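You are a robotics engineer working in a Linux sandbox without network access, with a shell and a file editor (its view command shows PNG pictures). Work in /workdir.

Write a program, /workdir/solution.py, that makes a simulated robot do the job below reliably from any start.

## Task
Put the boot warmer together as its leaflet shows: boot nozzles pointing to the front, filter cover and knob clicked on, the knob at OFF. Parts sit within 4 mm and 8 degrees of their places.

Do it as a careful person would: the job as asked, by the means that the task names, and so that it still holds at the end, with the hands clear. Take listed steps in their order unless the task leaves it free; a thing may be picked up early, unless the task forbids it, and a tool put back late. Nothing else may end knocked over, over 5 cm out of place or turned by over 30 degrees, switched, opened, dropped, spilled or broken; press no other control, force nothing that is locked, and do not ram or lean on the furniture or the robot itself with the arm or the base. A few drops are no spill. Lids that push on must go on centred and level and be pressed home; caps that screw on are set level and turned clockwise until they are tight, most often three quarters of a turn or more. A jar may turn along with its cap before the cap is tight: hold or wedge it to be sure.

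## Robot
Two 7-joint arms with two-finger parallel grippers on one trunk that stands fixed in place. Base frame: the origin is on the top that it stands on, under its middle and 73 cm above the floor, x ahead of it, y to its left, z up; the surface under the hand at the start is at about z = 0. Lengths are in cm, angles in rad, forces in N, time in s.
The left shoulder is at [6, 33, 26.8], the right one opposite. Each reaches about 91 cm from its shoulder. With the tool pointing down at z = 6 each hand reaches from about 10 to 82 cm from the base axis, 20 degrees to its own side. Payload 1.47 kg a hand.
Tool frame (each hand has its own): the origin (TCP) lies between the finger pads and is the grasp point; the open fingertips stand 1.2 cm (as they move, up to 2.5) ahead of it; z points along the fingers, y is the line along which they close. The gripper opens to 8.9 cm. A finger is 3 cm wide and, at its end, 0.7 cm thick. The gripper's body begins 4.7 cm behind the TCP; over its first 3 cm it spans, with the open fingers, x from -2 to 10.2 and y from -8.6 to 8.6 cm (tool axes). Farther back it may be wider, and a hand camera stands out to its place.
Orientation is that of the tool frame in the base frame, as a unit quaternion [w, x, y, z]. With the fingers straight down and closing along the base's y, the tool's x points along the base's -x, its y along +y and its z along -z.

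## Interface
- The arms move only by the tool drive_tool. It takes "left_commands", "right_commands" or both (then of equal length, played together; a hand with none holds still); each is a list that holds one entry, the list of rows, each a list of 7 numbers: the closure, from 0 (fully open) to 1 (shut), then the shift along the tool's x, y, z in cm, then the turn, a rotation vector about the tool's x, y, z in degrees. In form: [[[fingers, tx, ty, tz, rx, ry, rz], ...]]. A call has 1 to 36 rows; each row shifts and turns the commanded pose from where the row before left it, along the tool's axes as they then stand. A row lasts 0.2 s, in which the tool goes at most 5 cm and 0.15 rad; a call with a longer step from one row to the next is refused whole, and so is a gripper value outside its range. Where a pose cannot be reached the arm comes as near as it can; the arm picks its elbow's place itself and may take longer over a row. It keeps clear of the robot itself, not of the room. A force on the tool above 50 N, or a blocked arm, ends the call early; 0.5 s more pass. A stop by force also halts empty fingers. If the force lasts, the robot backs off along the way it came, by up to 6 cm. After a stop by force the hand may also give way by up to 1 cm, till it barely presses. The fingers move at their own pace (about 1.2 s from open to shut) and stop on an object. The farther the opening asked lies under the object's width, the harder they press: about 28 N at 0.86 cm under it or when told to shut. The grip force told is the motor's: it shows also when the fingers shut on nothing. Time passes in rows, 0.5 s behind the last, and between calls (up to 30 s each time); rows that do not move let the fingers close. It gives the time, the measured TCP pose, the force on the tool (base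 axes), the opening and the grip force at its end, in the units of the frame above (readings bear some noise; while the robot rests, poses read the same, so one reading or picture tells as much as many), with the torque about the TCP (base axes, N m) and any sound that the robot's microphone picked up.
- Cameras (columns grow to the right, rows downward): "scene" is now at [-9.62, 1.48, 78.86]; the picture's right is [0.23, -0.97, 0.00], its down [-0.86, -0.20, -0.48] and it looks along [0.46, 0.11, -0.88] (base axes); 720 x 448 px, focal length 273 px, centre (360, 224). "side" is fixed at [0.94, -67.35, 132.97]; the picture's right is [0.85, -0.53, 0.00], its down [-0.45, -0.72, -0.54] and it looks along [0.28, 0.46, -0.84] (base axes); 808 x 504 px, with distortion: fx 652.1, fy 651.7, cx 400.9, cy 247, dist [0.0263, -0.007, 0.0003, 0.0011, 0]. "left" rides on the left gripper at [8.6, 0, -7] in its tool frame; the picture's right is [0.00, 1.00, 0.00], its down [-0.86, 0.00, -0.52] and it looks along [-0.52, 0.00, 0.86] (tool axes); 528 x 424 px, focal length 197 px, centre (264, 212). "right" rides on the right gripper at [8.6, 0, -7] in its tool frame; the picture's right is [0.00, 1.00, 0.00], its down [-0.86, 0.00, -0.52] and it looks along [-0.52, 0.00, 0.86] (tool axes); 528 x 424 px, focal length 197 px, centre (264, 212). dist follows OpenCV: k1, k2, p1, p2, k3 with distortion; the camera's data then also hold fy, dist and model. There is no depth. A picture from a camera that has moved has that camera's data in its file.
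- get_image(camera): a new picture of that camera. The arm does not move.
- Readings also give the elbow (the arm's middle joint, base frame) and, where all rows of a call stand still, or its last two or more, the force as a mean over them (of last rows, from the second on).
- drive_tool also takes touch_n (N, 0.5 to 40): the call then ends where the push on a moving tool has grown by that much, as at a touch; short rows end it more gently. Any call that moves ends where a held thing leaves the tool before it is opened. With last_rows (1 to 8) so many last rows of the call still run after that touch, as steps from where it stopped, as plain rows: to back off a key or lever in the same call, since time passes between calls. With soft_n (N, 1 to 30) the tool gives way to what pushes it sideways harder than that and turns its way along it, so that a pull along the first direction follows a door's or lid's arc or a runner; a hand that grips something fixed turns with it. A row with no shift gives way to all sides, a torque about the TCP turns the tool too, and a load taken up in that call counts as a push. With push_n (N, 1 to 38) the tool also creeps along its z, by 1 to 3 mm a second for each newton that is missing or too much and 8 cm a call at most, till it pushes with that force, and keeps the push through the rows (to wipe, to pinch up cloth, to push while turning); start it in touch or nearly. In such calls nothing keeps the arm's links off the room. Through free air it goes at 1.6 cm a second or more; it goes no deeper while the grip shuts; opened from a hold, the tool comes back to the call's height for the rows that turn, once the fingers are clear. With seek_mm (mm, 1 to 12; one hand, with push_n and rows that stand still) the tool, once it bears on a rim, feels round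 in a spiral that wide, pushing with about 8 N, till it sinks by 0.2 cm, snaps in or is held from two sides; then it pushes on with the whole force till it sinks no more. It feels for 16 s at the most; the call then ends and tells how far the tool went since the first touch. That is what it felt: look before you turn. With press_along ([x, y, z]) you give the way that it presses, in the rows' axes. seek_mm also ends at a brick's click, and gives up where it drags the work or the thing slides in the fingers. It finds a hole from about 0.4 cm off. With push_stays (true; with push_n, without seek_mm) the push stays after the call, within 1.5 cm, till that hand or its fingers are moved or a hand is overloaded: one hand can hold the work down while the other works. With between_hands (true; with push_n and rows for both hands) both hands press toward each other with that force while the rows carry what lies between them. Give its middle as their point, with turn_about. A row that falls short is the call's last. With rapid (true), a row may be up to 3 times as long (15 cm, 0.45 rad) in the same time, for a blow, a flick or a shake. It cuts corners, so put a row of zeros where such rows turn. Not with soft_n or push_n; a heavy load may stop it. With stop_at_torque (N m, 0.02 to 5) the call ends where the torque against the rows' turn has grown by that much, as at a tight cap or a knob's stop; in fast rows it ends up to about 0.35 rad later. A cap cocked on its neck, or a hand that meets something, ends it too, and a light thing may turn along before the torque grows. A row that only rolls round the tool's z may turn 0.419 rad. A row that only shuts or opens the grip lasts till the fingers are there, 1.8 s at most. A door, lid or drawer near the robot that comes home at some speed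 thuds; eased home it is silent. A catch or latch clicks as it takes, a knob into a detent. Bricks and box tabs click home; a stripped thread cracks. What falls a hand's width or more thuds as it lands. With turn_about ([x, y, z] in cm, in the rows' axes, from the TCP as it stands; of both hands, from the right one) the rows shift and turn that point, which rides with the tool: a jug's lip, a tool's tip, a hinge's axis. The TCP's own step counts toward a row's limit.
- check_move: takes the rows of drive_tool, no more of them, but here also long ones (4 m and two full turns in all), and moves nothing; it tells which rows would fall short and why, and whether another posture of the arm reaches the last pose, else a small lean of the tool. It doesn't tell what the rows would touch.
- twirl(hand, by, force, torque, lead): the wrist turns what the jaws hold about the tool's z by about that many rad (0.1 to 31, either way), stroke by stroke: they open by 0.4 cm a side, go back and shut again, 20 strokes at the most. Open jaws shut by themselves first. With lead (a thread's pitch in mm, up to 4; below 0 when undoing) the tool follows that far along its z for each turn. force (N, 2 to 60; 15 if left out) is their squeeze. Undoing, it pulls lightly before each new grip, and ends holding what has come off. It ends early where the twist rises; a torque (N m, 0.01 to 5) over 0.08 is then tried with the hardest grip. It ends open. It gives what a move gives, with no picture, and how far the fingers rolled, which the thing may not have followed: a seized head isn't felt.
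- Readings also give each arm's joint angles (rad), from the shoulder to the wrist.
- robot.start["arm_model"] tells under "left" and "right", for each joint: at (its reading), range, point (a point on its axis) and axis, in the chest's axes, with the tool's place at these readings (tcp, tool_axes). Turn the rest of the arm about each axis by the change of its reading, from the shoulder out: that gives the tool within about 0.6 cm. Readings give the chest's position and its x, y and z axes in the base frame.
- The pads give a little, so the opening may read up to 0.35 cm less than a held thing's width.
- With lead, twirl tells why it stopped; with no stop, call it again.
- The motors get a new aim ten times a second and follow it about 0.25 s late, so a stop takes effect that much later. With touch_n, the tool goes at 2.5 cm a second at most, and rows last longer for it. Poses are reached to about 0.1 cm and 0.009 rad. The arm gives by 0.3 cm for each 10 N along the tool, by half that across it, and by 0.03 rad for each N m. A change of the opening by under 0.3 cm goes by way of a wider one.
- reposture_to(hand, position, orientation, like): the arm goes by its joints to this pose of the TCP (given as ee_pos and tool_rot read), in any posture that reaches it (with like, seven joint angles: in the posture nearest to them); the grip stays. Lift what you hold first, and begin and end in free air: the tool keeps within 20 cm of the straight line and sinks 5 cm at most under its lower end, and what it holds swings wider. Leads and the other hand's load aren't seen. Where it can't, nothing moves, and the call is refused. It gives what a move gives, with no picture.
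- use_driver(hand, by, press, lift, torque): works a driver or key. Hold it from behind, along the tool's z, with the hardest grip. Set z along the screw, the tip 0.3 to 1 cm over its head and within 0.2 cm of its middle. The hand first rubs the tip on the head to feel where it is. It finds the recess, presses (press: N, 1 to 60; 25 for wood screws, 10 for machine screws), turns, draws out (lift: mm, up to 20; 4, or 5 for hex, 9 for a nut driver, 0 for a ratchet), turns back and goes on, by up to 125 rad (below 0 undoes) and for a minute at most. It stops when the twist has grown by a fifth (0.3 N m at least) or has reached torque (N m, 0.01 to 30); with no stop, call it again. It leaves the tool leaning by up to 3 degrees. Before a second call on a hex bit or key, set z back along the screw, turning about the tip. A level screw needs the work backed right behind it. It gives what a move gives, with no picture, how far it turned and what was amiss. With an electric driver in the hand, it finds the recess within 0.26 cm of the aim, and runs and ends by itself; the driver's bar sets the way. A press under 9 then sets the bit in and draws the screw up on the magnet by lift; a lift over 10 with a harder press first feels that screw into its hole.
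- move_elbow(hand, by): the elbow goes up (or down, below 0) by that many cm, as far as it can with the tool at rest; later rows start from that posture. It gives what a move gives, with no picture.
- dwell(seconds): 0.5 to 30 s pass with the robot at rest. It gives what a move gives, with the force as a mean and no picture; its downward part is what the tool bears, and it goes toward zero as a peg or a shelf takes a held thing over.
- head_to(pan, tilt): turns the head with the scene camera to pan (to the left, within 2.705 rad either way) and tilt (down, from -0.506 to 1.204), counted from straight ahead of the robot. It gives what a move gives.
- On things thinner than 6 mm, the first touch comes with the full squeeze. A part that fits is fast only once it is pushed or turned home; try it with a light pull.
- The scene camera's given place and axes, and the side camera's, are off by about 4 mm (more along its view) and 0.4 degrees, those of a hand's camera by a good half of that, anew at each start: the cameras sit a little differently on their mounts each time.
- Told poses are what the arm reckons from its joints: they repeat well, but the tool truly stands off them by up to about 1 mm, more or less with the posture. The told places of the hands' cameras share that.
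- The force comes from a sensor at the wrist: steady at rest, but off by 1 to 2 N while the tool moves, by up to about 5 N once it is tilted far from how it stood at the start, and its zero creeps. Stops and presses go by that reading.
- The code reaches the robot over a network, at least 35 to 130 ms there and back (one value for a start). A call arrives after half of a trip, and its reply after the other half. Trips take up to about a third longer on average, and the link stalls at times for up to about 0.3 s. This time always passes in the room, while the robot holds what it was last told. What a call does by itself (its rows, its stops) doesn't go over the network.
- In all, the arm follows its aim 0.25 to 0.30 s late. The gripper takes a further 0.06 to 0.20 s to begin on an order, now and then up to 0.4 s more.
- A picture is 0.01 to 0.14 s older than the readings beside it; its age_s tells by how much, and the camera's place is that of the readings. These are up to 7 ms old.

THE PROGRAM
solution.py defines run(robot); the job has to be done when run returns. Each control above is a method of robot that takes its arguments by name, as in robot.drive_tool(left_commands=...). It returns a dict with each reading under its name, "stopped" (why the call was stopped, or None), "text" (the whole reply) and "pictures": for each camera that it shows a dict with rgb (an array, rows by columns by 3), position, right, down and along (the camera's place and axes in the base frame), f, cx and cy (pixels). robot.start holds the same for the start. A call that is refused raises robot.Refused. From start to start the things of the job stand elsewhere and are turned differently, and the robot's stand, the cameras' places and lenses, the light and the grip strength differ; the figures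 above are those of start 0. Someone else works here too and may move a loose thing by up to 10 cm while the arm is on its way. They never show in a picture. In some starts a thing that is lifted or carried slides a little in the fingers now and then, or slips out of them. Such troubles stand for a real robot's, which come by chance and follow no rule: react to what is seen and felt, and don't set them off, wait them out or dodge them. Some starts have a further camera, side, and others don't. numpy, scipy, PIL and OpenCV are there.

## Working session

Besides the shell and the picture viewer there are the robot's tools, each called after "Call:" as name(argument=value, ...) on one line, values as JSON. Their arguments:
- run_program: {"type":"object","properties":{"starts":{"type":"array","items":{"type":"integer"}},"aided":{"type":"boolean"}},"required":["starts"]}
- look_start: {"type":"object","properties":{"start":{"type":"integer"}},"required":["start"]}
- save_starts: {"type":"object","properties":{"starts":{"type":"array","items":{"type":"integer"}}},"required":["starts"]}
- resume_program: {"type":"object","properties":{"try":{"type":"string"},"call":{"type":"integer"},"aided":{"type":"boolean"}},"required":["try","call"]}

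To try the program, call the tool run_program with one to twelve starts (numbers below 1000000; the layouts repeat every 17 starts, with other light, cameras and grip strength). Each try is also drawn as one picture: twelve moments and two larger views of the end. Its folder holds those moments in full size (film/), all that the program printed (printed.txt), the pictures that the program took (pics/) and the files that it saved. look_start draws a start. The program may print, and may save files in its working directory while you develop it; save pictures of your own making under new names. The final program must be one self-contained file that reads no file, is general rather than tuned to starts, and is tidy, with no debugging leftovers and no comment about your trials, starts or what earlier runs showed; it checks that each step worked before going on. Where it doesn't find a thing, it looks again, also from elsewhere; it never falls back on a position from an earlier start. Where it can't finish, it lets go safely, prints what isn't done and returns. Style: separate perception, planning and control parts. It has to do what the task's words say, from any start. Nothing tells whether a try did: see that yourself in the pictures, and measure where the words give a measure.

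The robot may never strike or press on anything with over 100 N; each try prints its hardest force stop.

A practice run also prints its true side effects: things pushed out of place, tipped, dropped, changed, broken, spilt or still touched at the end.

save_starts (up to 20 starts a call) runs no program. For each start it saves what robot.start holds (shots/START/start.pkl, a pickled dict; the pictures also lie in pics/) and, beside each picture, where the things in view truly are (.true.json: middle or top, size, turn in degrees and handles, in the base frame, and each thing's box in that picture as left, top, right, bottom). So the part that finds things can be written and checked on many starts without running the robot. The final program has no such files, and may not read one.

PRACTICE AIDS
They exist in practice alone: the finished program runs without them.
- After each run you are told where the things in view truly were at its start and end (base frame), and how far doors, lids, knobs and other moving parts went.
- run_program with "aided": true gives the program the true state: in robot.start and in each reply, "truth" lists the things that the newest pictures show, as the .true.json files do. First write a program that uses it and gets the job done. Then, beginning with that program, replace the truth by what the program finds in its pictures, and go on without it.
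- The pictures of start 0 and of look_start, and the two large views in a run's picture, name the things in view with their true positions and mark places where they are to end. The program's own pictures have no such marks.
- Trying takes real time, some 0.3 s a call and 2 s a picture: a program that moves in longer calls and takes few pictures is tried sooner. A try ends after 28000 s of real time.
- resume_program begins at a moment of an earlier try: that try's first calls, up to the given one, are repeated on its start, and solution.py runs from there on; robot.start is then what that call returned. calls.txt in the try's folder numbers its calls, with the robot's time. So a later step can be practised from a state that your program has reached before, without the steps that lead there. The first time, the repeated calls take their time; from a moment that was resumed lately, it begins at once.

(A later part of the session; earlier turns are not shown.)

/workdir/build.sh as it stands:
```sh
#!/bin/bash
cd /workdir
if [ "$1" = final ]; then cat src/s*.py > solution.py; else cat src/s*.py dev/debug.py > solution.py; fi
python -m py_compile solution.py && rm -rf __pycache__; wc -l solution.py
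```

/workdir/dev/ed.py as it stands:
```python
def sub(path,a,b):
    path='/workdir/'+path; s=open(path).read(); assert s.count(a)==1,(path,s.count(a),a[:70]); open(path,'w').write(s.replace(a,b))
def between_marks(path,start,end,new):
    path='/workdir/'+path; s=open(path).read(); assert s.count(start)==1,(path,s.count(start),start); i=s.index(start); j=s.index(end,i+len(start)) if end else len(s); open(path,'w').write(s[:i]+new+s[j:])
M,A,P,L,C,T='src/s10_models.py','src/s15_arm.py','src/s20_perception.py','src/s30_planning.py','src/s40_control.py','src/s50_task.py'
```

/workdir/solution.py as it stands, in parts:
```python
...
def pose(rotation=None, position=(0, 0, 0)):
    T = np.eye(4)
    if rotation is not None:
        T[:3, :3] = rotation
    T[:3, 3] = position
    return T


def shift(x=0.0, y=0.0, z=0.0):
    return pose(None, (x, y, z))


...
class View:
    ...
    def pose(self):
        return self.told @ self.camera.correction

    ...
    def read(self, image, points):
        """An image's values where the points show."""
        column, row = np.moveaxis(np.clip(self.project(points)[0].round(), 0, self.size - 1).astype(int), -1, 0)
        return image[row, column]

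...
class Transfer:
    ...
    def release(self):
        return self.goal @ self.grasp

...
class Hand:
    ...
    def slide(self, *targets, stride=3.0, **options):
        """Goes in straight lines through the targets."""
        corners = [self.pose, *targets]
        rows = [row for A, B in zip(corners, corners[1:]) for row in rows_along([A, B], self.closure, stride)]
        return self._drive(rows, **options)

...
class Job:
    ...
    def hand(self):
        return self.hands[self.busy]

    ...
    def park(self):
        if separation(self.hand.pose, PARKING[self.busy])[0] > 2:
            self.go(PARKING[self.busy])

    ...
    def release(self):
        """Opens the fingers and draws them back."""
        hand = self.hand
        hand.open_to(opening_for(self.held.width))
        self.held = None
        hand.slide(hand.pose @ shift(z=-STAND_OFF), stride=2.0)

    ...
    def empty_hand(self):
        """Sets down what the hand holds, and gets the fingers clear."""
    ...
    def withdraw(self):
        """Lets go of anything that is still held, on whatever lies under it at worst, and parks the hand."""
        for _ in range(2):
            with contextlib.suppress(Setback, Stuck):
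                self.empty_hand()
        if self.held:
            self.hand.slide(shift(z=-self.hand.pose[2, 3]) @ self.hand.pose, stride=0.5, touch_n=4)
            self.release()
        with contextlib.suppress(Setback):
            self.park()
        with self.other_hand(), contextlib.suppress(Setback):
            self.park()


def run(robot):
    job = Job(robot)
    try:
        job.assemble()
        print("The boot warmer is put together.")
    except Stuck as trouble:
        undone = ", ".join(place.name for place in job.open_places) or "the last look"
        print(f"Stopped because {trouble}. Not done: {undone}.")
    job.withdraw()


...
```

```bash
cd /workdir && cat src/s15_arm.py src/s40_control.py
```

```text
class Arm:
    """The kinematics of one arm, worked out for many postures at a time."""

    LEVER = 30.0  # cm that weigh as much as one radian

    def __init__(self, model, chest):
        self.zero = np.array(model["at"], float)
        self.low, self.high = np.array(model["range"], float).T
        self.points = apply(chest, model["point"])
        self.axes = unit(np.array(model["axis"]) @ chest[:3, :3].T)
        self.tool = chest @ pose(Rotation.from_matrix(np.array(model["tool_axes"]).T).as_matrix(), model["tcp"])
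        self.shoulder = self.points[1]
        _, shoulder, crook, elbow, wrist, _, flange = self.points
        back = self.axes[4] * np.sign(self.axes[4] @ (elbow - wrist))
        self.housing = Boxes([shift(*shoulder) @ turn(Z, a) for a in range(0, 180, 30)], [(9.6, 2.6, 6.5)] * 6)
        balls = [(1, (shoulder + crook) / 2 + 3 * self.axes[1], 8.0), (2, crook, 7.0), (2, elbow, 9.0),
                 (3, wrist + 27 * back, 7.0), (3, wrist + 18 * back, 6.5), (4, wrist + 9 * back, 7.5), (4, wrist, 7.5),
                 (5, flange - 9 * self.tool[:3, 2], 5.5), (5, flange - 3 * self.tool[:3, 2], 4.8)]
        self.ball_links, self.ball_centres, self.ball_radii = (np.array(column) for column in zip(*balls))

    def _motions(self, q):
        """How each link has moved from the model's posture."""
        R = Rotation.from_rotvec(((q - self.zero)[..., None] * self.axes).reshape(-1, 3)).as_matrix()
        M = np.tile(np.eye(4), (len(q), 7, 1, 1))
        M[..., :3, :3] = R.reshape(-1, 7, 3, 3)
        M[..., :3, 3] = self.points - np.einsum("njab,jb->nja", M[..., :3, :3], self.points)
        for j in range(1, 7):
            M[:, j] = M[:, j - 1] @ M[:, j]
        return M

    def tools(self, q):
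        return self._motions(np.atleast_2d(q))[:, 6] @ self.tool

    def balls(self, q):
        """The centres of the balls that wrap the links."""
        M = self._motions(np.atleast_2d(q))[:, self.ball_links]
        return np.einsum("njab,jb->nja", M[..., :3, :3], self.ball_centres) + M[..., :3, 3]

    def boxes(self, q):
        """Boxes over the links, from the wrist back, and over the shoulder's housing."""
        cubes = Boxes([shift(*c) for c in self.balls(q)[0]], np.repeat(0.85 * self.ball_radii[:, None], 3, 1))
        return cubes[::-1] + self.housing

    def _jacobians(self, q):
        M = self._motions(q)
        tools = M[:, 6] @ self.tool
        axes = np.einsum("njab,jb->nja", M[..., :3, :3], self.axes)
        levers = tools[:, None, :3, 3] - np.einsum("njab,jb->nja", M[..., :3, :3], self.points) - M[..., :3, 3]
        return tools, np.concatenate([np.cross(axes, levers) / self.LEVER, axes], 2).transpose(0, 2, 1)

    def follow(self, targets, seeds):
        """The postures next to the seeds that reach the targets, and which of them do. The third joint rests."""
        q = np.array(np.broadcast_to(seeds, (len(targets), 7)))
        miss = np.ones(len(q))
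        for _ in range(40):
            busy = np.nonzero(miss > 3e-4)[0]
            if not len(busy):
                break
            tools, J = self._jacobians(q[busy])
            J[:, :, 2] = 0
            error = np.c_[(targets[busy, :3, 3] - tools[:, :3, 3]) / self.LEVER,
                          rotation_vector(targets[busy, :3, :3] @ tools[:, :3, :3].transpose(0, 2, 1))]
            miss[busy] = np.linalg.norm(error, axis=1)
            JT = J.transpose(0, 2, 1)
            step = (JT @ np.linalg.solve(J @ JT + 1e-3 * np.eye(6), error[..., None]))[..., 0]
            q[busy] += step * np.minimum(1, 0.6 / (np.abs(step).max(1, keepdims=True) + 1e-9))
        return q, (miss < 2e-3) & self._within(q)

    def _within(self, q):
        return ((q > self.low + 0.08) & (q < self.high - 0.08)).all(1)

    def solve(self, targets):
        """The easiest elbow-up posture for each target, and its strain: infinite where there is none."""
        best, least = np.zeros((len(targets), 7)), np.full(len(targets), np.inf)
        wrists = targets[:, :3, 3] - 25 * targets[:, :3, 2] - self.shoulder
        for roll in (0.0, 1.3, -1.3):
            todo = np.nonzero(least > 0.6)[0]
            if not len(todo):
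                break
            seeds = np.tile([0, 0, 0, 1.3, roll, 1.3, 0], (len(todo), 1))
            seeds[:, 0] = self.axes[0, 2] * np.arctan2(wrists[todo, 1], wrists[todo, 0])
            turned = self.tools(seeds)[:, :3, :3].transpose(0, 2, 1) @ targets[todo, :3, :3]
            seeds[:, 6] = (self.axes[6] @ self.tool[:3, 2]
                           * np.arctan2(turned[:, 1, 0] - turned[:, 0, 1], turned[:, 0, 0] + turned[:, 1, 1]))
            q, _ = self.follow(targets[todo], seeds)
            q[:, 4::2] = (q[:, 4::2] + np.pi) % (2 * np.pi) - np.pi
            q, reached = self.follow(targets[todo], np.clip(q, self.low, self.high))
            strain = np.where(reached, self.strain(q), np.inf)
            better = strain < least[todo]
            best[todo[better]], least[todo[better]] = q[better], strain[better]
        return best, least

    def strain(self, q):
        """Grows near the joints' stops, near singular postures and with a twisted forearm."""
        room = np.minimum(q - self.low, self.high - q)
        agility = np.linalg.svd(self._jacobians(q)[1], compute_uv=False)[:, -1]
        return ((np.maximum(1 - room / 0.5, 0) ** 2).sum(1) * 2 + np.maximum(1 - agility / 0.25, 0) ** 2 * 4
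                + 0.12 * q[:, 4] ** 2 + 0.02 * q[:, 6] ** 2)


# ======================================================================================
# Control: rows for the robot, and what it reads back
# ======================================================================================

class Setback(Exception):
    """A step that didn't go as planned, and where that was."""

    def __init__(self, text, where=None):
        super().__init__(text)
        self.where = where


class NoWay(Setback):
    """A move that wasn't begun."""


class Stuck(Exception):
    """The job can't go on."""


def rows_along(path, closure, stride):
    """Rows that follow a path of tool poses, setting off and ending gently."""
    steps = np.array([separation(A, B) for A, B in zip(path, path[1:])])
    effort = np.r_[0, np.cumsum(np.maximum(steps[:, 0] / stride, steps[:, 1] / 7.5) + 1e-9)]
    count = int(np.ceil(effort[-1]))
    shares = np.ones(count) if count < 2 else np.r_[0.5, np.ones(count - 1), 0.5]
    places = np.interp(np.cumsum(shares) / shares.sum() * effort[-1], effort, np.arange(len(path)))
    rows, here = [], path[0]
    for place in places:
        k = min(int(place), len(path) - 2)
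        there = between(path[k], path[k + 1], place - k)
        step = inverse(here) @ there
        rows.append([closure, *step[:3, 3].tolist(), *np.degrees(rotation_vector(step[:3, :3])).tolist()])
        here = there
    return rows


class Hand:
    """One arm of the robot, with its gripper and its camera."""

    def __init__(self, robot, name):
        self.robot, self.name = robot, name
        start = robot.start
        self.arm = Arm(start["arm_model"][name], pose(np.array(start["chest axes"]).T, start["chest position"]))
        self.catches = 0  # snaps heard less pops heard
        self._read(start)
        self.closure = float(np.clip(1 - self.gap / OPEN_GAP, 0, 1))

    def _read(self, reply):
        w, x, y, z = reply[f"{self.name}_tool_rot"]
        self.pose = pose(Rotation.from_quat([x, y, z, w]).as_matrix(), reply[f"{self.name}_ee_pos"])
        self.joints = np.array(reply[f"{self.name}_joint angles"], float)
        self.gap = reply[f"{self.name}_finger_gap"]
        self.force = np.array(reply[f"{self.name}_wrist_force"], float)
        self._listen(reply)
        return reply["stopped"]

    def _listen(self, reply):
        heard = str(reply.get("heard", ""))
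        self.catches += heard.count("snap") - heard.count("pop")

    def _drive(self, rows, **options):
        """Plays the rows. Gives the reason why they were stopped, or None."""
        for first in range(0, len(rows), 36):
            commands = {f"{self.name}_commands": [rows[first:first + 36]]}
            try:
                stopped = self._read(self.robot.drive_tool(**commands, **options))
            except self.robot.Refused as refusal:
                raise Setback(f"the {self.name} hand refused a move: {refusal}") from None
            if stopped:
                return stopped
        return None

    def _still(self, count=1):
        return [[self.closure, 0, 0, 0, 0, 0, 0]] * count

    def slide(self, *targets, stride=3.0, **options):
        """Goes in straight lines through the targets."""
        corners = [self.pose, *targets]
        rows = [row for A, B in zip(corners, corners[1:]) for row in rows_along([A, B], self.closure, stride)]
        return self._drive(rows, **options)

    def travel(self, legs, target):
        """Follows a route that ends at the target."""
        for leg in legs:
            end = target if leg is legs[-1] else self.arm.tools(leg.posture)[0]
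            stopped = self._swing(leg.posture, end) if leg.by_joints else self.slide(end, stride=4.0)
            if not stopped and leg is legs[-1] and self.is_off(end, 0.3) and not self.is_off(end, 1.5):
                stopped = self.slide(end)
            if stopped or self.is_off(end, 0.6 if leg is legs[-1] else 1.5):
                raise Setback(f"the {self.name} hand didn't get through: {stopped or 'out of reach'}")

    def is_off(self, target, tolerance):
        distance, angle = separation(self.pose, target)
        return distance > tolerance or angle > 3 * tolerance

    def _swing(self, posture, end):
        """Goes by the joints, in pieces so short that the robot has no reason to choose another way."""
        change = np.abs(posture - self.joints)
        if change.max() < 0.2:
            return self.slide(end)
        stops = np.linspace(self.joints, posture, int(change[:6].max() / 1.2) + 2)[1:]
        for q, T in zip(stops, [*self.arm.tools(stops)[:-1], end]):
            x, y, z, w = Rotation.from_matrix(T[:3, :3]).as_quat().tolist()
            try:
                stopped = self._read(self.robot.reposture_to(hand=self.name, position=T[:3, 3].tolist(),
                                                             orientation=[w, x, y, z], like=q.tolist()))
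            except self.robot.Refused:
                on_the_way = self.arm.tools(np.linspace(self.joints, q, 20)[1:-1])
                stopped = self._drive(rows_along([self.pose, *on_the_way, T], self.closure, 4.0))
            if stopped or self.is_off(T, 1.5):
                return stopped or "out of reach"
        return None

    def open_to(self, gap):
        self.closure = float(np.clip(1 - gap / OPEN_GAP, 0, 1))
        self._drive(self._still())

    def grip(self):
        self.closure = 1.0
        self._drive(self._still())
        self._drive(self._still())

    def holds(self, width):
        return self.closure == 1.0 and -0.5 < self.gap - width < 0.4

    def lower(self, target, force):
        """Goes slowly toward a target till it meets that force. The stop leaves the hand all but unloaded."""
        return self.slide(target, stride=0.25, touch_n=force)

    def seek(self):
        """Feels around on a rim for the way in."""
        self._drive(self._still(6), push_n=10, press_along=self._downward(), seek_mm=4)

    def drag(self, target):
        return self.slide(target, stride=0.6, push_n=5, press_along=self._downward())

    def _downward(self):
        return (-self.pose[2, :3]).tolist()

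    def _weigh(self):
        self._drive(self._still(3))
        return self.force[2]

    def resists_pull(self):
        """Whether what the hand holds stays put under a light pull."""
        at_rest = self._weigh()
        for _ in range(5):
            self.slide(shift(z=0.07) @ self.pose)
            if at_rest - self._weigh() > 3:
                return True
        return False

    def picture(self):
        reply = self.robot.get_image(camera=self.name)
        self._listen(reply)
        return reply["pictures"][self.name]
```

```bash
cd /workdir && sed -n 1,400p src/s20_perception.py
```

```text
# ======================================================================================
# Perception: colours, outlines, and the search for things in the hand cameras' pictures
# ======================================================================================

# Colours against the table's: the ranges of tint, warmth and brightness (all logarithms), and how they fade out.
PALETTE = {
    "table": ((-0.03, 0.005, 0.012), (-0.025, 0.015, 0.02), (-1.5, 0.3, 0.2)),
    "wood": ((0.085, 0.17, 0.03), (0.22, 0.46, 0.045), (-1.6, 0.3, 0.2)),
    "dark": ((0.045, 0.07, 0.016), (-0.07, 0.06, 0.04), (-4.0, -0.65, 0.1)),
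    "grey": ((0.045, 0.08, 0.016), (-0.07, 0.08, 0.04), (-4.0, 0.12, 0.12)),
    "white": ((0.04, 0.1, 0.025), (0.0, 0.1, 0.04), (0.1, 0.9, 0.1)),
    "teal": ((-1.6, -0.35, 0.09), (0.0, 0.25, 0.08), (-3.5, -0.3, 0.2)),
    "orange": ((0.38, 0.7, 0.06), (0.35, 1.1, 0.12), (-2.5, 0.1, 0.2)),
}
PART_COLOURS = ("grey", "white", "teal", "orange")


def shades(rgb):
    """Tint, warmth and brightness."""
    red, green, blue = np.moveaxis(np.log(rgb + 4.0), -1, 0)
    return np.stack([red - green + 0.4 * (blue - green), green - blue, (red + green + blue) / 3], -1)


@dataclass(eq=False)
class Camera:
    """What has been learnt about a hand's camera: how it sits on its mount, and how the table looks to it."""
    correction: np.ndarray = field(default_factory=pose)
    table: np.ndarray = None


class View:
    """A picture from a hand's camera. The robot's boxes say what of the robot was in the way."""

    def __init__(self, picture, camera, tool, robot):
        axes = np.array([picture["right"], picture["down"], picture["along"]]).T
        self.told = pose(Rotation.from_matrix(axes).as_matrix(), picture["position"])
        self.camera, self.tool, self.robot = camera, tool, robot
        self.rgb, self.focal = picture["rgb"], picture["f"]
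        self.centre = np.array([picture["cx"], picture["cy"]]) - 0.5
        self.size = np.array(self.rgb.shape[1::-1])

    @property
    def pose(self):
        return self.told @ self.camera.correction

    @property
    def eye(self):
        return self.pose[:3, 3]

    def project(self, points):
        """Pixels and depths."""
        local = apply(inverse(self.pose), points)
        return local[..., :2] / np.maximum(local[..., 2:], 0.1) * self.focal + self.centre, local[..., 2]

    def frames(self, pixels, depth):
        return (depth > 1) & ((pixels > 3) & (pixels < self.size - 4)).all(-1)

    def sees(self, points, blockers=Boxes()):
        seen = self.frames(*self.project(points))
        seen[seen] = ~(self.robot + blockers).hide(self.eye, points[seen])
        return seen

    def read(self, image, points):
        """An image's values where the points show."""
        column, row = np.moveaxis(np.clip(self.project(points)[0].round(), 0, self.size - 1).astype(int), -1, 0)
        return image[row, column]

    def smooth(self, sigma):
        return cv2.GaussianBlur(self.rgb.astype(np.float32), (0, 0), sigma)

    @cached_property
    def sharp(self):
        return self.smooth(0.6)

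    @cached_property
    def likenesses(self):
        """How well each pixel matches each colour, from 0 to 255."""
        image = self.smooth(0.9)
        channels = cv2.split(shades(image) - self.camera.table.astype(np.float32))
        grain, images = (1.0 / (image[..., 1] + 4)) ** 2, {}
        for name, ranges in PALETTE.items():
            off = sum((values - np.clip(values, low, high)) ** 2 / (fade ** 2 + grain)
                      for values, (low, high, fade) in zip(channels, ranges))
            images[name] = (255 * np.exp(-off / 2)).astype(np.uint8)
        return images

    @cached_property
    def shares(self):
        """How likely each pixel is to show each colour rather than another, from 0 to 255."""
        names = ("table", "wood", *PART_COLOURS)
        total = sum(self.likeness(name) for name in names) + 0.02
        return {name: (self.likenesses[name] / total).astype(np.uint8) for name in names}

    def likeness(self, colour):
        return self.likenesses[colour] * np.float32(1 / 255)

    def share(self, *colours):
        return sum(self.shares[name] * np.float32(1 / 255) for name in colours)


def ground_grid(x_range, y_range, step, z=0.0):
    x, y = np.meshgrid(np.arange(*x_range, step), np.arange(*y_range, step), indexing="ij")
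    return np.stack([x, y, np.full(x.shape, float(z))], -1)


def learn_table_colour(camera, views):
    """Takes the table's colour from the ground right before the robot."""
    points = ground_grid((9, 21), (-40, 40), 0.7).reshape(-1, 3)
    samples = np.concatenate([shades(view.read(view.smooth(1.5), points[view.sees(points, COLUMNS + MAST)]))
                              for view in views if view.camera is camera])
    middle = np.median(samples, 0)
    for width in (0.06, 0.03, 0.02):
        plain = samples[np.linalg.norm(samples[:, :2] - middle[:2], axis=1) < width]
        middle = np.median(plain, 0)
    camera.table = np.r_[middle[:2], np.percentile(plain[:, 2], 60)]


def mosaic(views, points, image_of, blockers=Boxes()):
    """The mean of some image over the views that see each point, and how many do."""
    flat = points.reshape(-1, 3)
    total, count = np.zeros(len(flat)), np.zeros(len(flat))
    for view in views:
        seen = view.sees(flat, blockers)
        total[seen] += view.read(image_of(view), flat[seen])
        count += seen
    return (total / np.maximum(count, 1)).reshape(points.shape[:-1]), count.reshape(points.shape[:-1])


# ---- Outlines ----------------------------------------------------------------------

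RIM, CREASE, MARK = range(3)
SURE = 0.33  # a fit of this quality is taken for the thing itself
FAIR = 0.26  # this will do for a thing that is expected there
LIKELY = 0.2  # and this for one that has just been seen there


def outline(shape, T, view, blockers):
    """The visible points on a shape's lines, with their pixels, outward normals and type of line."""
    eye = apply(inverse(T), view.eye)
    facing = np.einsum("ekj,ej->ek", shape.edge_normals, eye - shape.edges[:, 0]) > 0
    rim = facing[:, 0] != facing[:, 1]
    drawn = rim | (shape.is_crease & facing[:, 0])
    marked = np.einsum("ij,ij->i", shape.mark_normals, unit(eye - shape.marks[:, 0])) > 0.25
    lines = np.concatenate([np.where(facing[:, 0, None, None], shape.edges, shape.edges[:, ::-1])[drawn],
                            shape.marks[marked]])
    types = np.r_[np.where(rim[drawn], RIM, CREASE), np.full(marked.sum(), MARK)]
    ends, depth = view.project(apply(T, lines))
    run = ends[:, 1] - ends[:, 0]
    length = np.linalg.norm(run, axis=1)
    counts = np.where((length > 1.5) & (depth.max(1) > 1), np.clip(length / 3, 1, 80), 0).astype(int)
    line = np.repeat(np.arange(len(lines)), counts)
    along = (np.arange(len(line)) - np.repeat(np.cumsum(counts) - counts, counts) + 0.5) / counts[line]
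    points = lines[line, 0] + along[:, None] * (lines[line, 1] - lines[line, 0])
    keep = view.sees(apply(T, points), blockers) & ~shape.hides(eye, points)
    line, points = line[keep], apply(T, points[keep])
    pixels = view.project(points)[0]
    tangents = unit(view.project(points + 0.1 * unit(lines[line, 1] - lines[line, 0]) @ T[:3, :3].T)[0] - pixels)
    return points, pixels, tangents @ np.array([[0, 1], [-1, 0]]), types[line]


def sample(image, pixels):
    return cv2.remap(image, pixels.astype(np.float32), None, cv2.INTER_LINEAR, borderMode=cv2.BORDER_REPLICATE)


class Tracer:
    """Looks for a shape's lines in one view."""

    def __init__(self, shape, view, blockers, colour=None):
        self.shape, self.view, self.blockers, self.colour = shape, view, blockers, colour

    def measure(self, T, reach):
        """For each point on the lines: the pixels to the nearest edge, its trust, and how a twist changes that."""
        points, pixels, normals, types = outline(self.shape, T, self.view, self.blockers)
        if not len(points):
            return np.zeros(0), np.zeros(0), np.zeros((0, 6))
        steps = np.arange(-reach - 1, reach + 1.01, 0.5)
        across = pixels[:, None] + steps[:, None] * normals[:, None]
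        tangents = normals[:, None, ::-1] * [1, -1]
        before, on, after = (sample(self.view.sharp, across + k * tangents) for k in (-1.2, 0, 1.2))
        profile = (before + on + after) / 3
        slope = profile[:, 2:] - profile[:, :-2]
        strength = np.where((types == MARK)[:, None], np.maximum(slope.sum(2), 0) / 1.7, np.linalg.norm(slope, axis=2))
        skew = np.linalg.norm(after - before, axis=2)[:, 1:-1] / 2.4
        trust = strength ** 2 / (strength ** 2 + 4 * skew ** 2 + (2 + 0.03 * profile[:, 1:-1].mean(2)) ** 2)
        appeal = np.sqrt(strength) * trust * np.exp(-0.5 * (steps[1:-1] / reach) ** 2)
        if self.colour:
            mask = self.view.shares[self.colour]
            inside, outside = (sample(mask, across[:, 1:-1] + k * normals[:, None]) / 255 for k in (-1.5, 1.5))
            appeal *= np.where((types == RIM)[:, None], 0.35 + np.maximum(inside - outside, -0.25), 1)
        peak = (strength[:, 1:-1] >= strength[:, :-2]) & (strength[:, 1:-1] > strength[:, 2:])
        row, best = np.arange(len(points)), np.where(peak, appeal[:, 1:-1], -1).argmax(1) + 1
        low, top, high = (strength[row, best + k] for k in (-1, 0, 1))
        offsets = steps[best + 1] + np.clip(0.25 * (low - high) / np.minimum(low - 2 * top + high, -1e-6), -0.5, 0.5)
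        depth = self.view.project(points)[1]
        lean = -((pixels - self.view.centre) * normals).sum(1)
        pull = np.c_[normals * self.view.focal, lean] / depth[:, None] @ self.view.pose[:3, :3].T
        levers = points - apply(T, self.shape.middle)
        return offsets, trust[row, best] * peak.any(1), np.c_[pull, np.cross(levers, pull)]

    def _zoom(self, T):
        """Near the camera, the same error of the model spans more pixels."""
        return np.clip(24 / np.linalg.norm(apply(T, self.shape.middle) - self.view.eye), 1, 2)

    def equations(self, T, reach):
        reach *= self._zoom(T)
        offsets, trust, J = self.measure(T, reach)
        weights = trust / (1 + (offsets / (0.35 * reach)) ** 2) ** 2
        return (J.T * weights) @ J, J.T @ (weights * offsets)

    def support(self, T):
        """How many of the line's points lie on an edge, and how many there are."""
        zoom = self._zoom(T)
        offsets, trust, _ = self.measure(T, 1.5 * zoom)
        return (trust * np.exp(-0.5 * (offsets / (0.6 * zoom)) ** 2)).sum(), len(offsets)

    def strays(self, T):
        """How many points of the outline have something else than the shape's colour just inside."""
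        _, pixels, normals, types = outline(self.shape, T, self.view, self.blockers)
        inside = (pixels - 2.5 * normals)[types == RIM]
        colours = ("grey", "white") if self.colour in ("grey", "white") else (self.colour,)
        return (1 - sample(self.view.share(*colours), inside[:, None])).sum() if len(inside) else 0


def stiffness(shifts, degrees, axes=np.eye(3)):
    """How firmly a pose is believed, given its spreads along and about three axes."""
    frame = np.kron(np.eye(2), axes)
    return frame @ np.diag(np.r_[np.broadcast_to(shifts, 3), np.radians(np.broadcast_to(degrees, 3))] ** -2.0) @ frame.T


@dataclass
class Fit:
    pose: np.ndarray
    hits: float
    points: int
    doubt: float = 0.0

    @property
    def quality(self):
        return self.hits / (self.points + 10)

    @property
    def merit(self):
        return self.hits - 0.3 * self.points - self.doubt


def fit(tracers, guess, belief, reaches=(5, 4, 3, 2, 1.5, 1.5), believed=None):
    """The pose near a guess at which a shape's lines lie on the pictures' edges."""
    T, middle = guess, tracers[0].shape.middle
    believed = guess if believed is None else believed
    for reach in reaches:
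        A, b = (sum(terms) for terms in zip(*(tracer.equations(T, reach) for tracer in tracers)))
        twist = np.linalg.solve(A + belief, b + belief @ twist_between(T, believed, middle))
        T = nudge(T, twist, apply(T, middle))
    return Fit(T, *np.sum([tracer.support(T) for tracer in tracers], 0))


def calibrate(camera, views, base):
    """Sets how a camera sits on its mount so that its views agree on the base. Gives the base's fit."""
    camera.correction = pose()
    tracers = [Tracer(BASE, view, Boxes(), "grey") for view in views]
    sightings = {}
    for tracer in tracers:
        found = max((fit([tracer], base @ shift(x, y), stiffness((1, 1, 0.3), (0.3, 0.3, 2)))
                     for x, y in itertools.product((-0.7, 0, 0.7), repeat=2)), key=lambda found: found.merit)
        if found.quality > 1.5 * SURE:
            sightings[tracer] = inverse(tracer.view.pose) @ found.pose
    if len(sightings) < 3:
        return Fit(base, 0, 0)
    for _ in range(4):
        base = adjust(camera, sightings, base)
    return Fit(base, *np.sum([tracer.support(base) for tracer in sightings], 0))


def adjust(camera, sightings, base):
    """Moves the base and the camera together, so that the base comes to lie where each view by itself has it."""
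    pivot, level = apply(base, BASE.middle), shift(*base[:2, 3], BOARD_TOP) @ turn(Z, heading(base[:3, 0]))
    A = block_diag(stiffness((5, 5, 0.03), (0.05, 0.05, 10)), stiffness(0.1, 0.12))
    b = A @ np.r_[twist_between(base, level, BASE.middle), twist_between(camera.correction, pose())]
    for tracer, sighting in sightings.items():
        R, seen = tracer.view.pose[:3, :3], tracer.view.pose @ sighting
        M = np.c_[np.eye(6), -np.kron(np.eye(2), R)]
        M[:3, 9:] = -np.cross(R.T, pivot - tracer.view.eye).T
        A_view, b_view = tracer.equations(seen, 1.5)
        A, b = A + M.T @ A_view @ M, b + M.T @ (b_view + A_view @ twist_between(base, seen, BASE.middle))
    of_base, of_camera = np.linalg.solve(A, b).reshape(2, 6)
    camera.correction = camera.correction @ nudge(pose(), of_camera, np.zeros(3))
    return nudge(base, of_base, pivot)


# ---- The base, the board and the room ------------------------------------------------

def match_rectangle(evidence, grid, half_x, half_y):
    """Where an upright rectangle is best filled by the evidence, with little of it around."""
    step = grid[1, 0, 0] - grid[0, 0, 0]
    reach = np.hypot(half_x, half_y) + 4
    around = ground_grid((-reach // step * step, reach + step), (-reach // step * step, reach + step), step)
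    best = (-np.inf, None)
    for yaw in range(-90, 90, 3):
        beyond = (np.abs(apply(turn(Z, -yaw), around)[..., :2]) - (half_x, half_y)).max(2)
        kernel = np.where(beyond < 0, 1.0, np.where(beyond < 3, -1.0, 0.0))
        anchor = np.unravel_index(np.linalg.norm(around, axis=2).argmin(), beyond.shape)[::-1]
        score = cv2.filter2D(evidence, -1, kernel, anchor=tuple(map(int, anchor)), borderType=cv2.BORDER_CONSTANT)
        if score.max() > best[0]:
            best = score.max(), shift(*grid.reshape(-1, 3)[score.argmax(), :2]) @ turn(Z, yaw)
    return best[1]


def find_base(views, blockers=COLUMNS + MAST):
    grid = ground_grid((8, 75), (-65, 65), 0.8, BOARD_TOP + BASE_TOP)
    dark, count = mosaic(views, grid, lambda view: view.share("grey"), blockers)
    spot = shift(z=BOARD_TOP) @ match_rectangle((2 * dark - 1) * (count > 0), grid, 10, 15)
    return fit_base(views, [spot @ S for S in spins(2)], blockers)


def fit_base(views, guesses, blockers):
    """The base's best fit from starting points in and around the guesses."""
    corners = apply(guesses[0], BASE.vertices)
    tracers = [Tracer(BASE, view, blockers, "grey") for view in views if view.sees(corners).any()]
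    belief = stiffness((3, 3, 0.1), (0.2, 0.2, 10))
    return max((fit(tracers, guess @ shift(x, y), belief) for guess in guesses
                for x, y in itertools.product((-0.8, 0, 0.8), repeat=2)), key=lambda found: found.merit)


def find_board(views, base):
    blockers = COLUMNS + MAST + BASE_BOXES.at(base)
    grid = ground_grid((8, 75), (-85, 85), 0.8, BOARD_TOP)
    wood, _ = mosaic(views, grid, lambda view: view.share("wood") - view.share("table"), blockers)
    spot = match_rectangle(wood, grid, 16.5, 44)
    spot = max((spot @ S for S in spins(2)), key=lambda T: T[:3, 0] @ base[:3, 0])
    tracers = [Tracer(BOARD, view, blockers, "wood") for view in views]
    return fit(tracers, spot, stiffness((3, 3, 0.02), (0.02, 0.02, 5)), (8, 6, 4, 3, 2, 1.5))


def find_leaflet(views, board):
    """The leaflet's stand, somewhere behind the board."""
    panel = apply(LEAFLET_PANEL, ground_grid((-21, 21.1), (1, 30), 1.5)[..., [2, 0, 1]].reshape(-1, 3))
    spots = [board @ shift(x, y) for x in np.arange(14, 30, 0.8) for y in np.arange(-24, 24.1, 0.8)]
    points = np.array([apply(spot, panel) for spot in spots])
    score = np.zeros(len(spots))
    for view in views:
        paper = view.share("white") - 3 * view.share("table", "wood")
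        score += (view.read(paper, points) * view.frames(*view.project(points))).sum(1)
    tracers = [Tracer(LEAFLET, view, BOARD_BOXES.at(board), "white") for view in views]
    belief = stiffness((2, 2, 0.05), (0.1, 0.1, 8))
    found = max((fit(tracers, spots[score.argmax()] @ shift(x) @ LEAFLET_PANEL, belief, (8, 6, 4, 3, 2, 1.5))
                 for x in (-1.5, 0, 1.5)), key=lambda f: f.merit)
    return found.pose @ inverse(LEAFLET_PANEL), found.quality


def find_table(views, board):
    """The table top as far as it is seen, as a box."""
    grid = ground_grid((-50, 60), (-100, 100), 1.0)
    share, _ = mosaic(views, apply(board, grid), lambda view: view.share("table"), COLUMNS + MAST)
    x, y, _ = grid[ndimage.binary_opening(share > 0.6, np.ones((3, 3)))].T
    return Boxes.spanning((x.min() - 0.5, x.max() + 0.5, y.min() - 0.5, y.max() + 0.5, -5, 0)).at(board)


@dataclass(eq=False)
class Thing:
    kind: Kind
    pose: np.ndarray
    inspected: bool = False

    @property
    def boxes(self):
        return self.kind.boxes.at(self.pose)

    @property
    def middle(self):
        return apply(self.pose, self.kind.shape.middle)


def boxes_of(things):
    return sum((thing.boxes for thing in things), Boxes())


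@dataclass
class Scene:
    """Where things are. The poses of fitted parts are kept in the base's frame, under their places."""
    base: np.ndarray
    board: np.ndarray
    leaflet: np.ndarray
    table: Boxes
    clutter: Boxes = field(default_factory=Boxes)
    loose: list = field(default_factory=list)
    fitted: dict = field(default_factory=dict)

    @property
    def ground(self):
        return self.table + BOARD_BOXES.at(self.board)

    @property
    def wall(self):
        """The wall is taken to stand where the table ends."""
        return Boxes([self.table.poses[0] @ shift(self.table.halves[0, 0] + 10, 0, 50)], [(10, 200, 60)])

    def assembled(self, but=None):
        return [Thing(place.kind, self.base @ T) for place, T in self.fitted.items() if place is not but]
```

```bash
cd /workdir && sed -n '401,$p' src/s20_perception.py
```

```text
    def assembly(self, but):
        """The base and what is on it, leaving out one place."""
        return BASE_BOXES.at(self.base) + boxes_of(self.assembled(but))

    def unfit(self, place):
        """Takes the part in a place, and those on top of it, for loose ones again."""
        if place in self.fitted:
            self.loose.append(Thing(place.kind, self.base @ self.fitted.pop(place)))
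        for other in PLACES:
            if other.below is place:
                self.unfit(other)

    def unaccounted(self):
        """The kinds of the parts whose whereabouts aren't known."""
        known = [thing.kind for thing in self.loose + self.assembled()]
        return [kind for kind, count in STOCK for _ in range(count - known.count(kind))]

    def fixtures(self):
        return COLUMNS + MAST + CRADLES.at(self.board) + LEAFLET_BOXES.at(self.leaflet) + self.clutter

    def solids(self, without=None):
        """Everything that stands on the ground."""
        parts = boxes_of(thing for thing in self.loose + self.assembled() if thing is not without)
        return self.fixtures() + (BASE_BOXES + BASE_FITTINGS).at(self.base) + parts

    def height(self, points):
        """The height of the table, the board or the base under some points."""
        tops = BOARD_BOXES.at(self.board) + BASE_BOXES.at(self.base)
        above = points * [1, 1, 0] + [0, 0, 0.6], points * [1, 1, 0] + [0, 0, 4]
        return BOARD_TOP * (tops.distance(above[0]) < 0) + BASE_TOP * (tops.distance(above[1]) < 0)


def find_clutter(views, scene):
    """Boxes over whatever else lies on the table: spots where no view shows the table's colour or a part's."""
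    step = 2.0
    grid = apply(scene.board, ground_grid((-45, 45), (-95, 95), step))
    foreign, count = mosaic(views, grid, lambda view: 1 - view.share("table", *PART_COLOURS[:3]), scene.solids())
    flat = grid.reshape(-1, 3)
    open_ground = (scene.table.distance(flat - Z) < -0.9) & (BOARD_BOXES.at(scene.board).distance(flat) > 2)
    spots = (foreign > 0.6) & (count > 1) & open_ground.reshape(count.shape)
    labels, _ = ndimage.label(ndimage.binary_dilation(spots))
    spans = [(a.start, a.stop - 1, b.start, b.stop - 1) for k, (a, b) in enumerate(ndimage.find_objects(labels), 1)
             if (spots & (labels == k)).sum() > 1]
    return Boxes.spanning(*[(-45 + step * x0, -45 + step * x1, -95 + step * y0, -95 + step * y1, 0, 7)
                            for x0, x1, y0, y1 in spans]).at(scene.board)


# ---- Loose parts ---------------------------------------------------------------------

class Votes:
    """For each part's colour, a grid of how well the views agree that something of that colour is there."""

    STEP = 0.6

    def __init__(self, views, scene, low, high):
        self.low = np.array(low, float)
        axes = [np.arange(a, b, self.STEP, dtype=np.float32) for a, b in zip(low, high)]
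        grid = np.stack(np.meshgrid(*axes, indexing="ij"), -1)
        self.columns = grid[:, :, 0].astype(float)
        points = grid.reshape(-1, 3)
        total, count = np.zeros((len(points), len(PART_COLOURS)), np.float32), np.zeros(len(points), np.float32)
        for view in views:
            evidence, depth = self._evidence(view, scene)
            pixels, distance = view.project(points)
            seen = np.nonzero(view.frames(pixels, distance))[0]
            column, row = pixels[seen].round().astype(int).T
            free = distance[seen] < depth[row, column] + 0.3
            total[seen[free]] += evidence[row[free], column[free]]
            count[seen[free]] += 1
        self.grids = {colour: (total[:, k] / (count + 0.5)).reshape(grid.shape[:3])
                      for k, colour in enumerate(PART_COLOURS)}

    @staticmethod
    def _evidence(view, scene):
        """For each pixel: whether it shows each colour rather than what is known to lie there, and how far that is."""
        column, row = np.meshgrid(*(np.arange(1, n, 3) - c for n, c in zip(view.size, view.centre)))
        rays = np.stack([column, row, np.full(row.shape, view.focal)], -1).reshape(-1, 3) / view.focal
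        layers = [scene.table, BOARD_BOXES.at(scene.board) + CRADLES.at(scene.board), BASE_BOXES.at(scene.base),
                  view.robot + (COLUMNS + MAST + LEAFLET_BOXES.at(scene.leaflet)).grown(0.2) + scene.clutter
                  + boxes_of(scene.loose + scene.assembled())]
        rays = rays @ view.pose[:3, :3].T
        depths = np.array([boxes.depth(view.eye, rays) for boxes in layers] + [np.full(len(rays), 1e3)])
        table, wood, dark, grey, white = (view.likeness(name) for name in ("table", "wood", "dark", "grey", "white"))
        known = np.zeros_like(table)
        anything = np.maximum.reduce([table, wood, grey, white])
        for k, likeness in enumerate((table, wood, dark, anything, anything)):
            there = cv2.dilate((depths.argmin(0) == k).reshape(row.shape).astype(np.uint8), np.ones((2, 2), np.uint8))
            known = np.maximum(known, likeness * cv2.resize(there, tuple(view.size), interpolation=cv2.INTER_NEAREST))
        own = np.stack([grey, np.maximum(white, 0.4 * grey), view.likeness("teal"), view.likeness("orange")], -1)
        evidence = (own - known[..., None]) / (np.maximum(own.max(2), known) + 0.05)[..., None]
        evidence[..., 1] = np.where(known > 0.5 * grey, evidence[..., 1], np.maximum(evidence[..., 1], 0))
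        depth = cv2.resize(depths.min(0).reshape(row.shape), tuple(view.size), interpolation=cv2.INTER_NEAREST)
        return np.where(evidence < 0, 2 * evidence, evidence), depth

    def fill(self, kind, attitude, positions):
        """The mean vote over a part's skin, for one attitude at many positions. Tops show their colour best."""
        grid, skin = self.grids[kind.colour], apply(attitude, kind.skin)
        on_top = kind.boxes.at(attitude).distance(skin + 0.4 * Z) > 0
        weights = np.where(on_top, 1, 0.5 * (skin[:, 2] > skin[:, 2].min() + 0.5) * (kind.colour != "white"))
        cells = np.rint((positions[:, None] + skin[weights > 0] - self.low) / self.STEP).astype(np.int32)
        votes = grid[tuple(np.clip(cells[..., k], 0, grid.shape[k] - 1) for k in range(3))]
        return votes @ weights[weights > 0] / weights.sum()

    def positions(self, colour, scene, highest):
        """The points of the ground, up to some height, over which something of that colour may be."""
        columns = self.columns.reshape(-1, 3)
        ground = scene.height(columns).reshape(*self.columns.shape[:2], 1)
        over = self.low[2] + self.STEP * np.arange(self.grids[colour].shape[2]) - ground
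        votes = ndimage.uniform_filter(self.grids[colour], (3, 3, 1) if colour == "grey" else (2, 2, 1))
        peaks = np.where((over > 1) & (ground <= highest), votes, -1).max(2)
        off_table = (scene.table.distance(columns - 2 * Z) > 0) | (scene.wall.distance(columns) < 3)
        peaks[off_table.reshape(peaks.shape)] = -1
        lowest = max(min(0.3, 0.6 * peaks.max()), np.sort(peaks, None)[-min(1800, peaks.size)])
        spots = self.columns[ndimage.binary_dilation(peaks > lowest)]
        levels = [np.c_[spots[:, :2], scene.height(spots + offset)] for offset in (0 * X, 2 * X, -2 * X, 2 * Y, -2 * Y)]
        positions = np.unique(np.concatenate(levels).round(2), axis=0)
        return positions[positions[:, 2] <= highest]

    def guesses(self, kind, attitudes, positions, solids, count):
        """The poses that the votes favour: at some places, and a few at each."""
        fills = np.array([self.fill(kind, attitude, positions) for attitude in attitudes])
        alike = (np.array(attitudes)[:, None] @ np.array(kind.symmetries))[..., :3, :3]
        chosen, tries = [], np.zeros(len(positions))
        while len(chosen) < count and fills.size and fills.max() > 0.05:
            a, p = np.unravel_index(fills.argmax(), fills.shape)
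            near = np.linalg.norm(positions - positions[p], axis=1) < 2.5
            T = shift(*positions[p]) @ attitudes[a]
            if kind.boxes.clearance(T[None], solids, 1)[0] > -1.0:
                chosen.append((fills[a, p], T))
                tries[near] += 1
            else:
                near = np.linalg.norm(positions - positions[p], axis=1) < 1.3
            fills[np.ix_(np.einsum("asij,ij->as", alike, alike[a, 0]).max(1) > 2.85, near)] = -1
            fills[:, tries >= 3] = -1
        return chosen


def headings_of(kind, rest):
    """A way of resting at each heading, leaving out those that look alike."""
    attitudes, step = [], 5 if kind.boxes.halves.max() > 6 else 10
    for yaw in range(0, 360, step):
        T = turn(Z, yaw) @ rest
        alike = (T @ np.array(kind.symmetries))[:, :3, :3]
        if not any(np.einsum("sij,ij->s", alike, known[:3, :3]).max() > 2.995 for known in attitudes):
            attitudes.append(T)
    return attitudes


def leanings_of(kind):
    """Ways of resting with one side propped up, the middle over the origin."""
    leanings = []
    for rest, axis, angle in itertools.product(kind.rests, (X, Y), (-40, -20, 20, 40)):
        T = turn(axis, angle) @ rest
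        x, y, _ = apply(T, kind.shape.middle)
        leanings.append(shift(-x, -y, -apply(T, kind.shape.vertices)[:, 2].min()) @ T)
    return leanings


def tracers_for(kind, T, views, blockers, count=6):
    """Tracers in the views that show a part best."""
    points = apply(T, kind.skin[::7])
    blockers = blockers.near(points.mean(0), 40)
    worth = [view.sees(points, blockers).mean() / np.linalg.norm(view.eye - points.mean(0)) for view in views]
    return [Tracer(kind.shape, views[k], blockers, kind.colour)
            for k in np.argsort(worth)[::-1][:count] if worth[k] > 0]


def settled(kind, T, scene):
    """The pose next to T in which a part rests flat on the ground."""
    downs = np.array([-(rest @ S)[2, :3] for rest in kind.rests for S in kind.symmetries])
    T = aligned(T, downs[(downs @ T[2, :3]).argmin()], -Z, kind.shape.middle)
    ground = scene.height(apply(T, kind.mass_centre)[None])[0]
    return shift(z=ground - apply(T, kind.shape.vertices)[:, 2].min()) @ T


def fit_loose(kind, guess, views, scene, without=None, reaches=(3, 2, 1.5)):
    """A loose part's fit. It is taken to rest flat unless the pictures speak clearly against that."""
    tracers = tracers_for(kind, guess, views, scene.solids(without).grown(-0.1))
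    if not tracers:
        return Fit(guess, 0, 0)
    free = fit(tracers, guess, stiffness((1, 1, 0.5), (8, 8, 15)), reaches + (1.5,))
    flat = fit(tracers, settled(kind, free.pose, scene), stiffness((1, 1, 0.02), (0.2, 0.2, 15)), (3, 2, 1.5))
    skin = apply(free.pose, kind.skin)
    ground = scene.height(skin)
    sunk = (skin[:, 2] - np.minimum(ground, BOARD_TOP)).min() < -0.4
    free.doubt = free.points if sunk else 10 if np.ptp(ground) else 0.15 * flat.points + 15
    return max(flat, free, key=lambda found: found.merit)


def polish(kind, T, views, scene, without=None):
    """The best fit around a pose: outlines can mislead by a wall's width, or about which end is which."""
    tracers = tracers_for(kind, T, views, scene.solids(without).grown(-0.1), 4)
    if not tracers:
        return Fit(T, 0, 0)
    middle, sizes = kind.shape.middle, np.ptp(kind.shape.vertices, axis=0)
    length = np.eye(3)[sizes.argmax()]
    changes = [shift(*d * axis) for axis in np.eye(3) for d in (-0.6, 0.6)] + [turn(X, 180), turn(Y, 180), pose()]
    changes += [shift(*d * length) for d in (-2.2, -1.3, 1.3, 2.2)] + [turn(length, a) for a in (-30, -14, 14, 30)]
    guesses = [T @ shift(*middle) @ change @ shift(*-middle) for change in changes]
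    guesses.append(settled(kind, aligned(T, Z, Z, middle), scene))

    def appeal(found):
        return found.merit + 0.08 * found.points * (found.pose[2, 2] > 0.9)

    belief = stiffness((1, 1, 0.5), (8, 8, 15))
    *_, second, first = sorted((fit(tracers, guess, belief, (4, 3, 2, 1.5)) for guess in guesses), key=appeal)
    best = max((fit_loose(kind, guess, views, scene, without) for guess in (T, first.pose, second.pose)), key=appeal)
    return oriented(kind, best, T, views, scene.solids(without))


def redness(points, views, blockers):
    """How much redder than the others each of a grid's points looks, the nearest views counting most."""
    total, weight = np.zeros(points.shape[:2]), np.full(points.shape[:2], 1e-12)
    for view in views:
        seen = view.sees(points.reshape(-1, 3), blockers).reshape(total.shape)
        if seen.mean() > 0.5:
            red, green, _ = np.moveaxis(np.log(sample(view.sharp, view.project(points)[0]) + 4), -1, 0)
            worth = seen / np.linalg.norm(view.eye - points[0, 0]) ** 3
            total, weight = total + worth * (red - green - np.median((red - green)[seen])), weight + worth
    return total / weight


def pointer_of(T, views, blockers):
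    """The angle about the knob's axis at which the red bar on its top points, or None."""
    views = [view for view in views if unit(view.eye - T[:3, 3]) @ T[:3, 2] > 0.3]
    strip = ground_grid((0.4, 1.21), (-0.4, 0.41), 0.05, 1.95)
    spokes = np.array([apply(T @ turn(Z, angle), strip[:, 8]) for angle in range(0, 360, 3)])
    profile = ndimage.gaussian_filter1d(redness(spokes, views, blockers).mean(1), 2, mode="wrap")
    if profile.max() < 0.04:
        return None
    rough = 3.0 * profile.argmax()
    red = redness(apply(T @ turn(Z, rough), strip), views, blockers)
    red = np.maximum(red - 0.35 * red.max(1).mean(), 0) + 1e-9
    ridge, weight = (red * strip[..., 1]).sum(1) / red.sum(1), red.sum(1) / red.sum(1).mean()
    line = np.c_[np.ones(len(ridge)), strip[:, 0, 0]]
    through_axis = (min(np.linalg.norm(view.eye - T[:3, 3]) for view in views) / 40) ** 2
    _, slope = np.linalg.solve((line.T * weight) @ line + np.diag([through_axis, 0]), line.T @ (weight * ridge))
    return rough + np.degrees(np.arctan(slope))


def oriented(kind, found, reference, views, blockers):
    """Settles what outlines leave open: the knob goes by its pointer, a symmetric part by the reference."""
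    T = kind.nearest_twin(found.pose, reference)
    angle = pointer_of(T, views, blockers) if kind is KNOB else None
    return replace(found, pose=T if angle is None else T @ turn(Z, angle))


def find_parts(views, scene, wanted, low, high, thorough=False):
    """Searches a region for the wanted kinds of parts, adds its finds to the scene, and gives what is still wanted.

    A thorough search also takes in the top of the base, and parts that lean on something.
    """
    votes, wanted, candidates = Votes(views, scene, low, high), list(wanted), []
    solids = scene.solids()
    tall = solids[solids.poses[:, 2, 3] > 2.5]
    for kind in dict.fromkeys(wanted):
        positions = votes.positions(kind.colour, scene, 10 if thorough else 2)
        count = 3 * wanted.count(kind) + 6
        guesses = [guess for rest in kind.rests + (leanings_of(kind) if thorough else [])
                   for guess in votes.guesses(kind, headings_of(kind, rest), positions, tall, count)]
        for _, guess in sorted(guesses, key=lambda pair: -pair[0])[:count * (6 if thorough else 3)]:
            tracers = tracers_for(kind, guess, views, solids.grown(-0.1), 4)
            if tracers:
                candidates.append((kind, fit(tracers, guess, stiffness((1, 1, 0.5), (6, 6, 15)), (4, 3, 2, 1.5))))
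    for kind, found in sorted(candidates, key=lambda pair: -pair[1].merit):
        free = kind.boxes.clearance(found.pose[None], boxes_of(scene.loose) + tall, 1)[0] > -0.6
        if kind in wanted and free and found.quality > 0.22:
            found = polish(kind, found.pose, views, scene)
            if found.quality > SURE and votes.fill(kind, found.pose, np.zeros((1, 3)))[0] > 0.05:
                scene.loose.append(Thing(kind, found.pose))
                wanted.remove(kind)
    return wanted


# ---- Keeping track ---------------------------------------------------------------------

def in_sight(thing, views, blockers):
    points = apply(thing.pose, thing.kind.skin[::5])
    return any(np.linalg.norm(view.eye - thing.middle) < 55 and view.sees(points, blockers).mean() > 0.75
               for view in views)


def missing_from(views, scene, things):
    """Which of some loose things aren't where the views should show them."""
    return [thing for thing in things if in_sight(thing, views, scene.solids(thing))
            and fit_loose(thing.kind, thing.pose, views, scene, thing).quality < FAIR]


def confirmed(thing, views, scene):
    """A loose thing's pose by some new views, or None if it isn't where it was.

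    Views from one side can mislead about depth, so they overrule an inspection only if they speak clearly against it.
    """
    kind = thing.kind
    found = polish(kind, thing.pose, views, scene, thing)
    distance, angle = separation(found.pose, thing.pose, kind.shape.middle)
    change = max(distance / 0.8, angle / (25 if kind is KNOB else 10))
    tracers = tracers_for(kind, thing.pose, views, scene.solids(thing).grown(-0.1))
    if thing.inspected and tracers and (change > 0.4 or found.quality < SURE):
        unmoved = fit(tracers, thing.pose, stiffness(0.03, 0.3), (3, 2, 1.5))
        if unmoved.quality > max(LIKELY, 0.55 * found.quality):
            return unmoved.pose
    return found.pose if found.quality > SURE and change < 1 else None


def fit_held(kind, guess, views, blockers):
    """A part between the fingers of the first view's hand: it may have slid along the pads, or turned on them."""
    tracers = [Tracer(kind.shape, view, blockers.near(guess[:3, 3], 30), kind.colour) for view in views]
    belief = stiffness((0.5, 0.15, 0.5), (2, 8, 2), views[0].tool[:3, :3])
    pads = views[0].tool @ shift(z=1.5)
    angles = (0, -12, 12) if len(views) == 1 else (0, -7, 7, -15, 15, -25, 25)
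    slips = [shift(x, 0, z) @ turn(Y, angle) for x in (0, -0.6, 0.6) for z in (0, -0.6, 0.6, 1.3) for angle in angles]
    fits = [fit(tracers, pads @ slip @ inverse(pads) @ guess, belief, (5, 3, 2, 1.5, 1.5)) for slip in slips]

    def appeal(found):
        distance, angle = separation(found.pose, guess, kind.shape.middle)
        slip = (distance + angle / 12) / len(views) ** 2
        strays = sum(tracer.strays(found.pose) for tracer in tracers)
        return found.merit - 0.6 * strays - found.points * (0.03 * slip + 0.1 * min(slip, 0.6))

    return oriented(kind, max(fits, key=appeal), guess, views, Boxes())


def fit_standing(kind, guess, views, blockers):
    """A part that has been put in its place, or nearly. One view can't tell its height well, several can."""
    tracers = [Tracer(kind.shape, view, blockers, kind.colour) for view in views]
    heights, play = ((0, 0.5, 1.0), 0.2) if len(views) > 1 else ((0,), 0.03)
    fits = [fit(tracers, shift(z=z) @ guess, stiffness((0.2, 0.2, play), 1.5), (4, 3, 2, 1.5, 1.5)) for z in heights]
    return oriented(kind, max(fits, key=lambda found: found.merit), guess, views, blockers)


def follow_base(views, scene, load=Boxes()):
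    """The base where it was last seen, or a little off."""
    blockers = (boxes_of(scene.loose + scene.assembled()) + load).grown(0.15)
    tracers = [Tracer(BASE, view, blockers, "grey") for view in views]
    belief = stiffness((0.3, 0.3, 0.03), (0.05, 0.05, 1.5))
    found = fit(tracers, scene.base, belief)
    if found.quality > 0.55 or found.points < 60:
        return found
    around = [fit(tracers, scene.base @ shift(x, y), belief) for x, y in itertools.product((-0.7, 0, 0.7), repeat=2)]
    best = max(around, key=lambda other: other.merit)
    return best if best.quality > found.quality + 0.1 else found
```

```bash
cd /workdir && cp -r src /tmp/src_018 && python - <<'E'
exec(open('/workdir/dev/ed.py').read())
sub(T,'''            with contextlib.suppress(Setback, Stuck):
                self.empty_hand()
        if self.held:
            self.hand.slide(shift(z=-self.hand.pose[2, 3]) @ self.hand.pose, stride=0.5, touch_n=4)
            self.release()
        with contextlib.suppress(Setback):
            self.park()
''','''            with contextlib.suppress(Exception):
                self.empty_hand()
        with contextlib.suppress(Setback):
            if self.held:
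                self.hand.slide(shift(z=-self.hand.pose[2, 3]) @ self.hand.pose, stride=0.5, touch_n=4)
                self.release()
            self.park()
''')
sub(T,'''    except Stuck as trouble:
        undone''','''    except Exception as trouble:  # whatever stops the job, the hands still let go and withdraw
        undone''')
E
./build.sh final && tail -32 solution.py && python -m pyflakes solution.py 2>&1 | head; awk 'length>120' solution.py | wc -l; grep -nE "open\(|pickle|truth|import os|time\.sleep" solution.py | head; md5sum solution.py; cp solution.py /tmp/final_a.py
```

```text
2526 solution.py
                    self.survey()
                if not self.open_places:
                    return self.look_over()
                self.advance(self.open_places[0], tries[due])
            except Setback as trouble:
                setback = trouble
            except (ValueError, IndexError) as error:
                setback = Setback(f"the pictures gave nothing to work with ({error})")

    def withdraw(self):
        """Lets go of anything that is still held, on whatever lies under it at worst, and parks the hand."""
        for _ in range(2):
                self.empty_hand()
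        with contextlib.suppress(Setback):
            if self.held:
                self.hand.slide(shift(z=-self.hand.pose[2, 3]) @ self.hand.pose, stride=0.5, touch_n=4)
                self.release()
            self.park()
        with self.other_hand(), contextlib.suppress(Setback):
            self.park()


def run(robot):
    job = Job(robot)
    try:
        job.assemble()
        print("The boot warmer is put together.")
    except Exception as trouble:  # whatever stops the job, the hands still let go and withdraw
        undone = ", ".join(place.name for place in job.open_places) or "the last look"
        print(f"Stopped because {trouble}. Not done: {undone}.")
    job.withdraw()
python3.13: No module named pyflakes
0
3b259ae22a89607e2b99e245c3fcee34  solution.py
```

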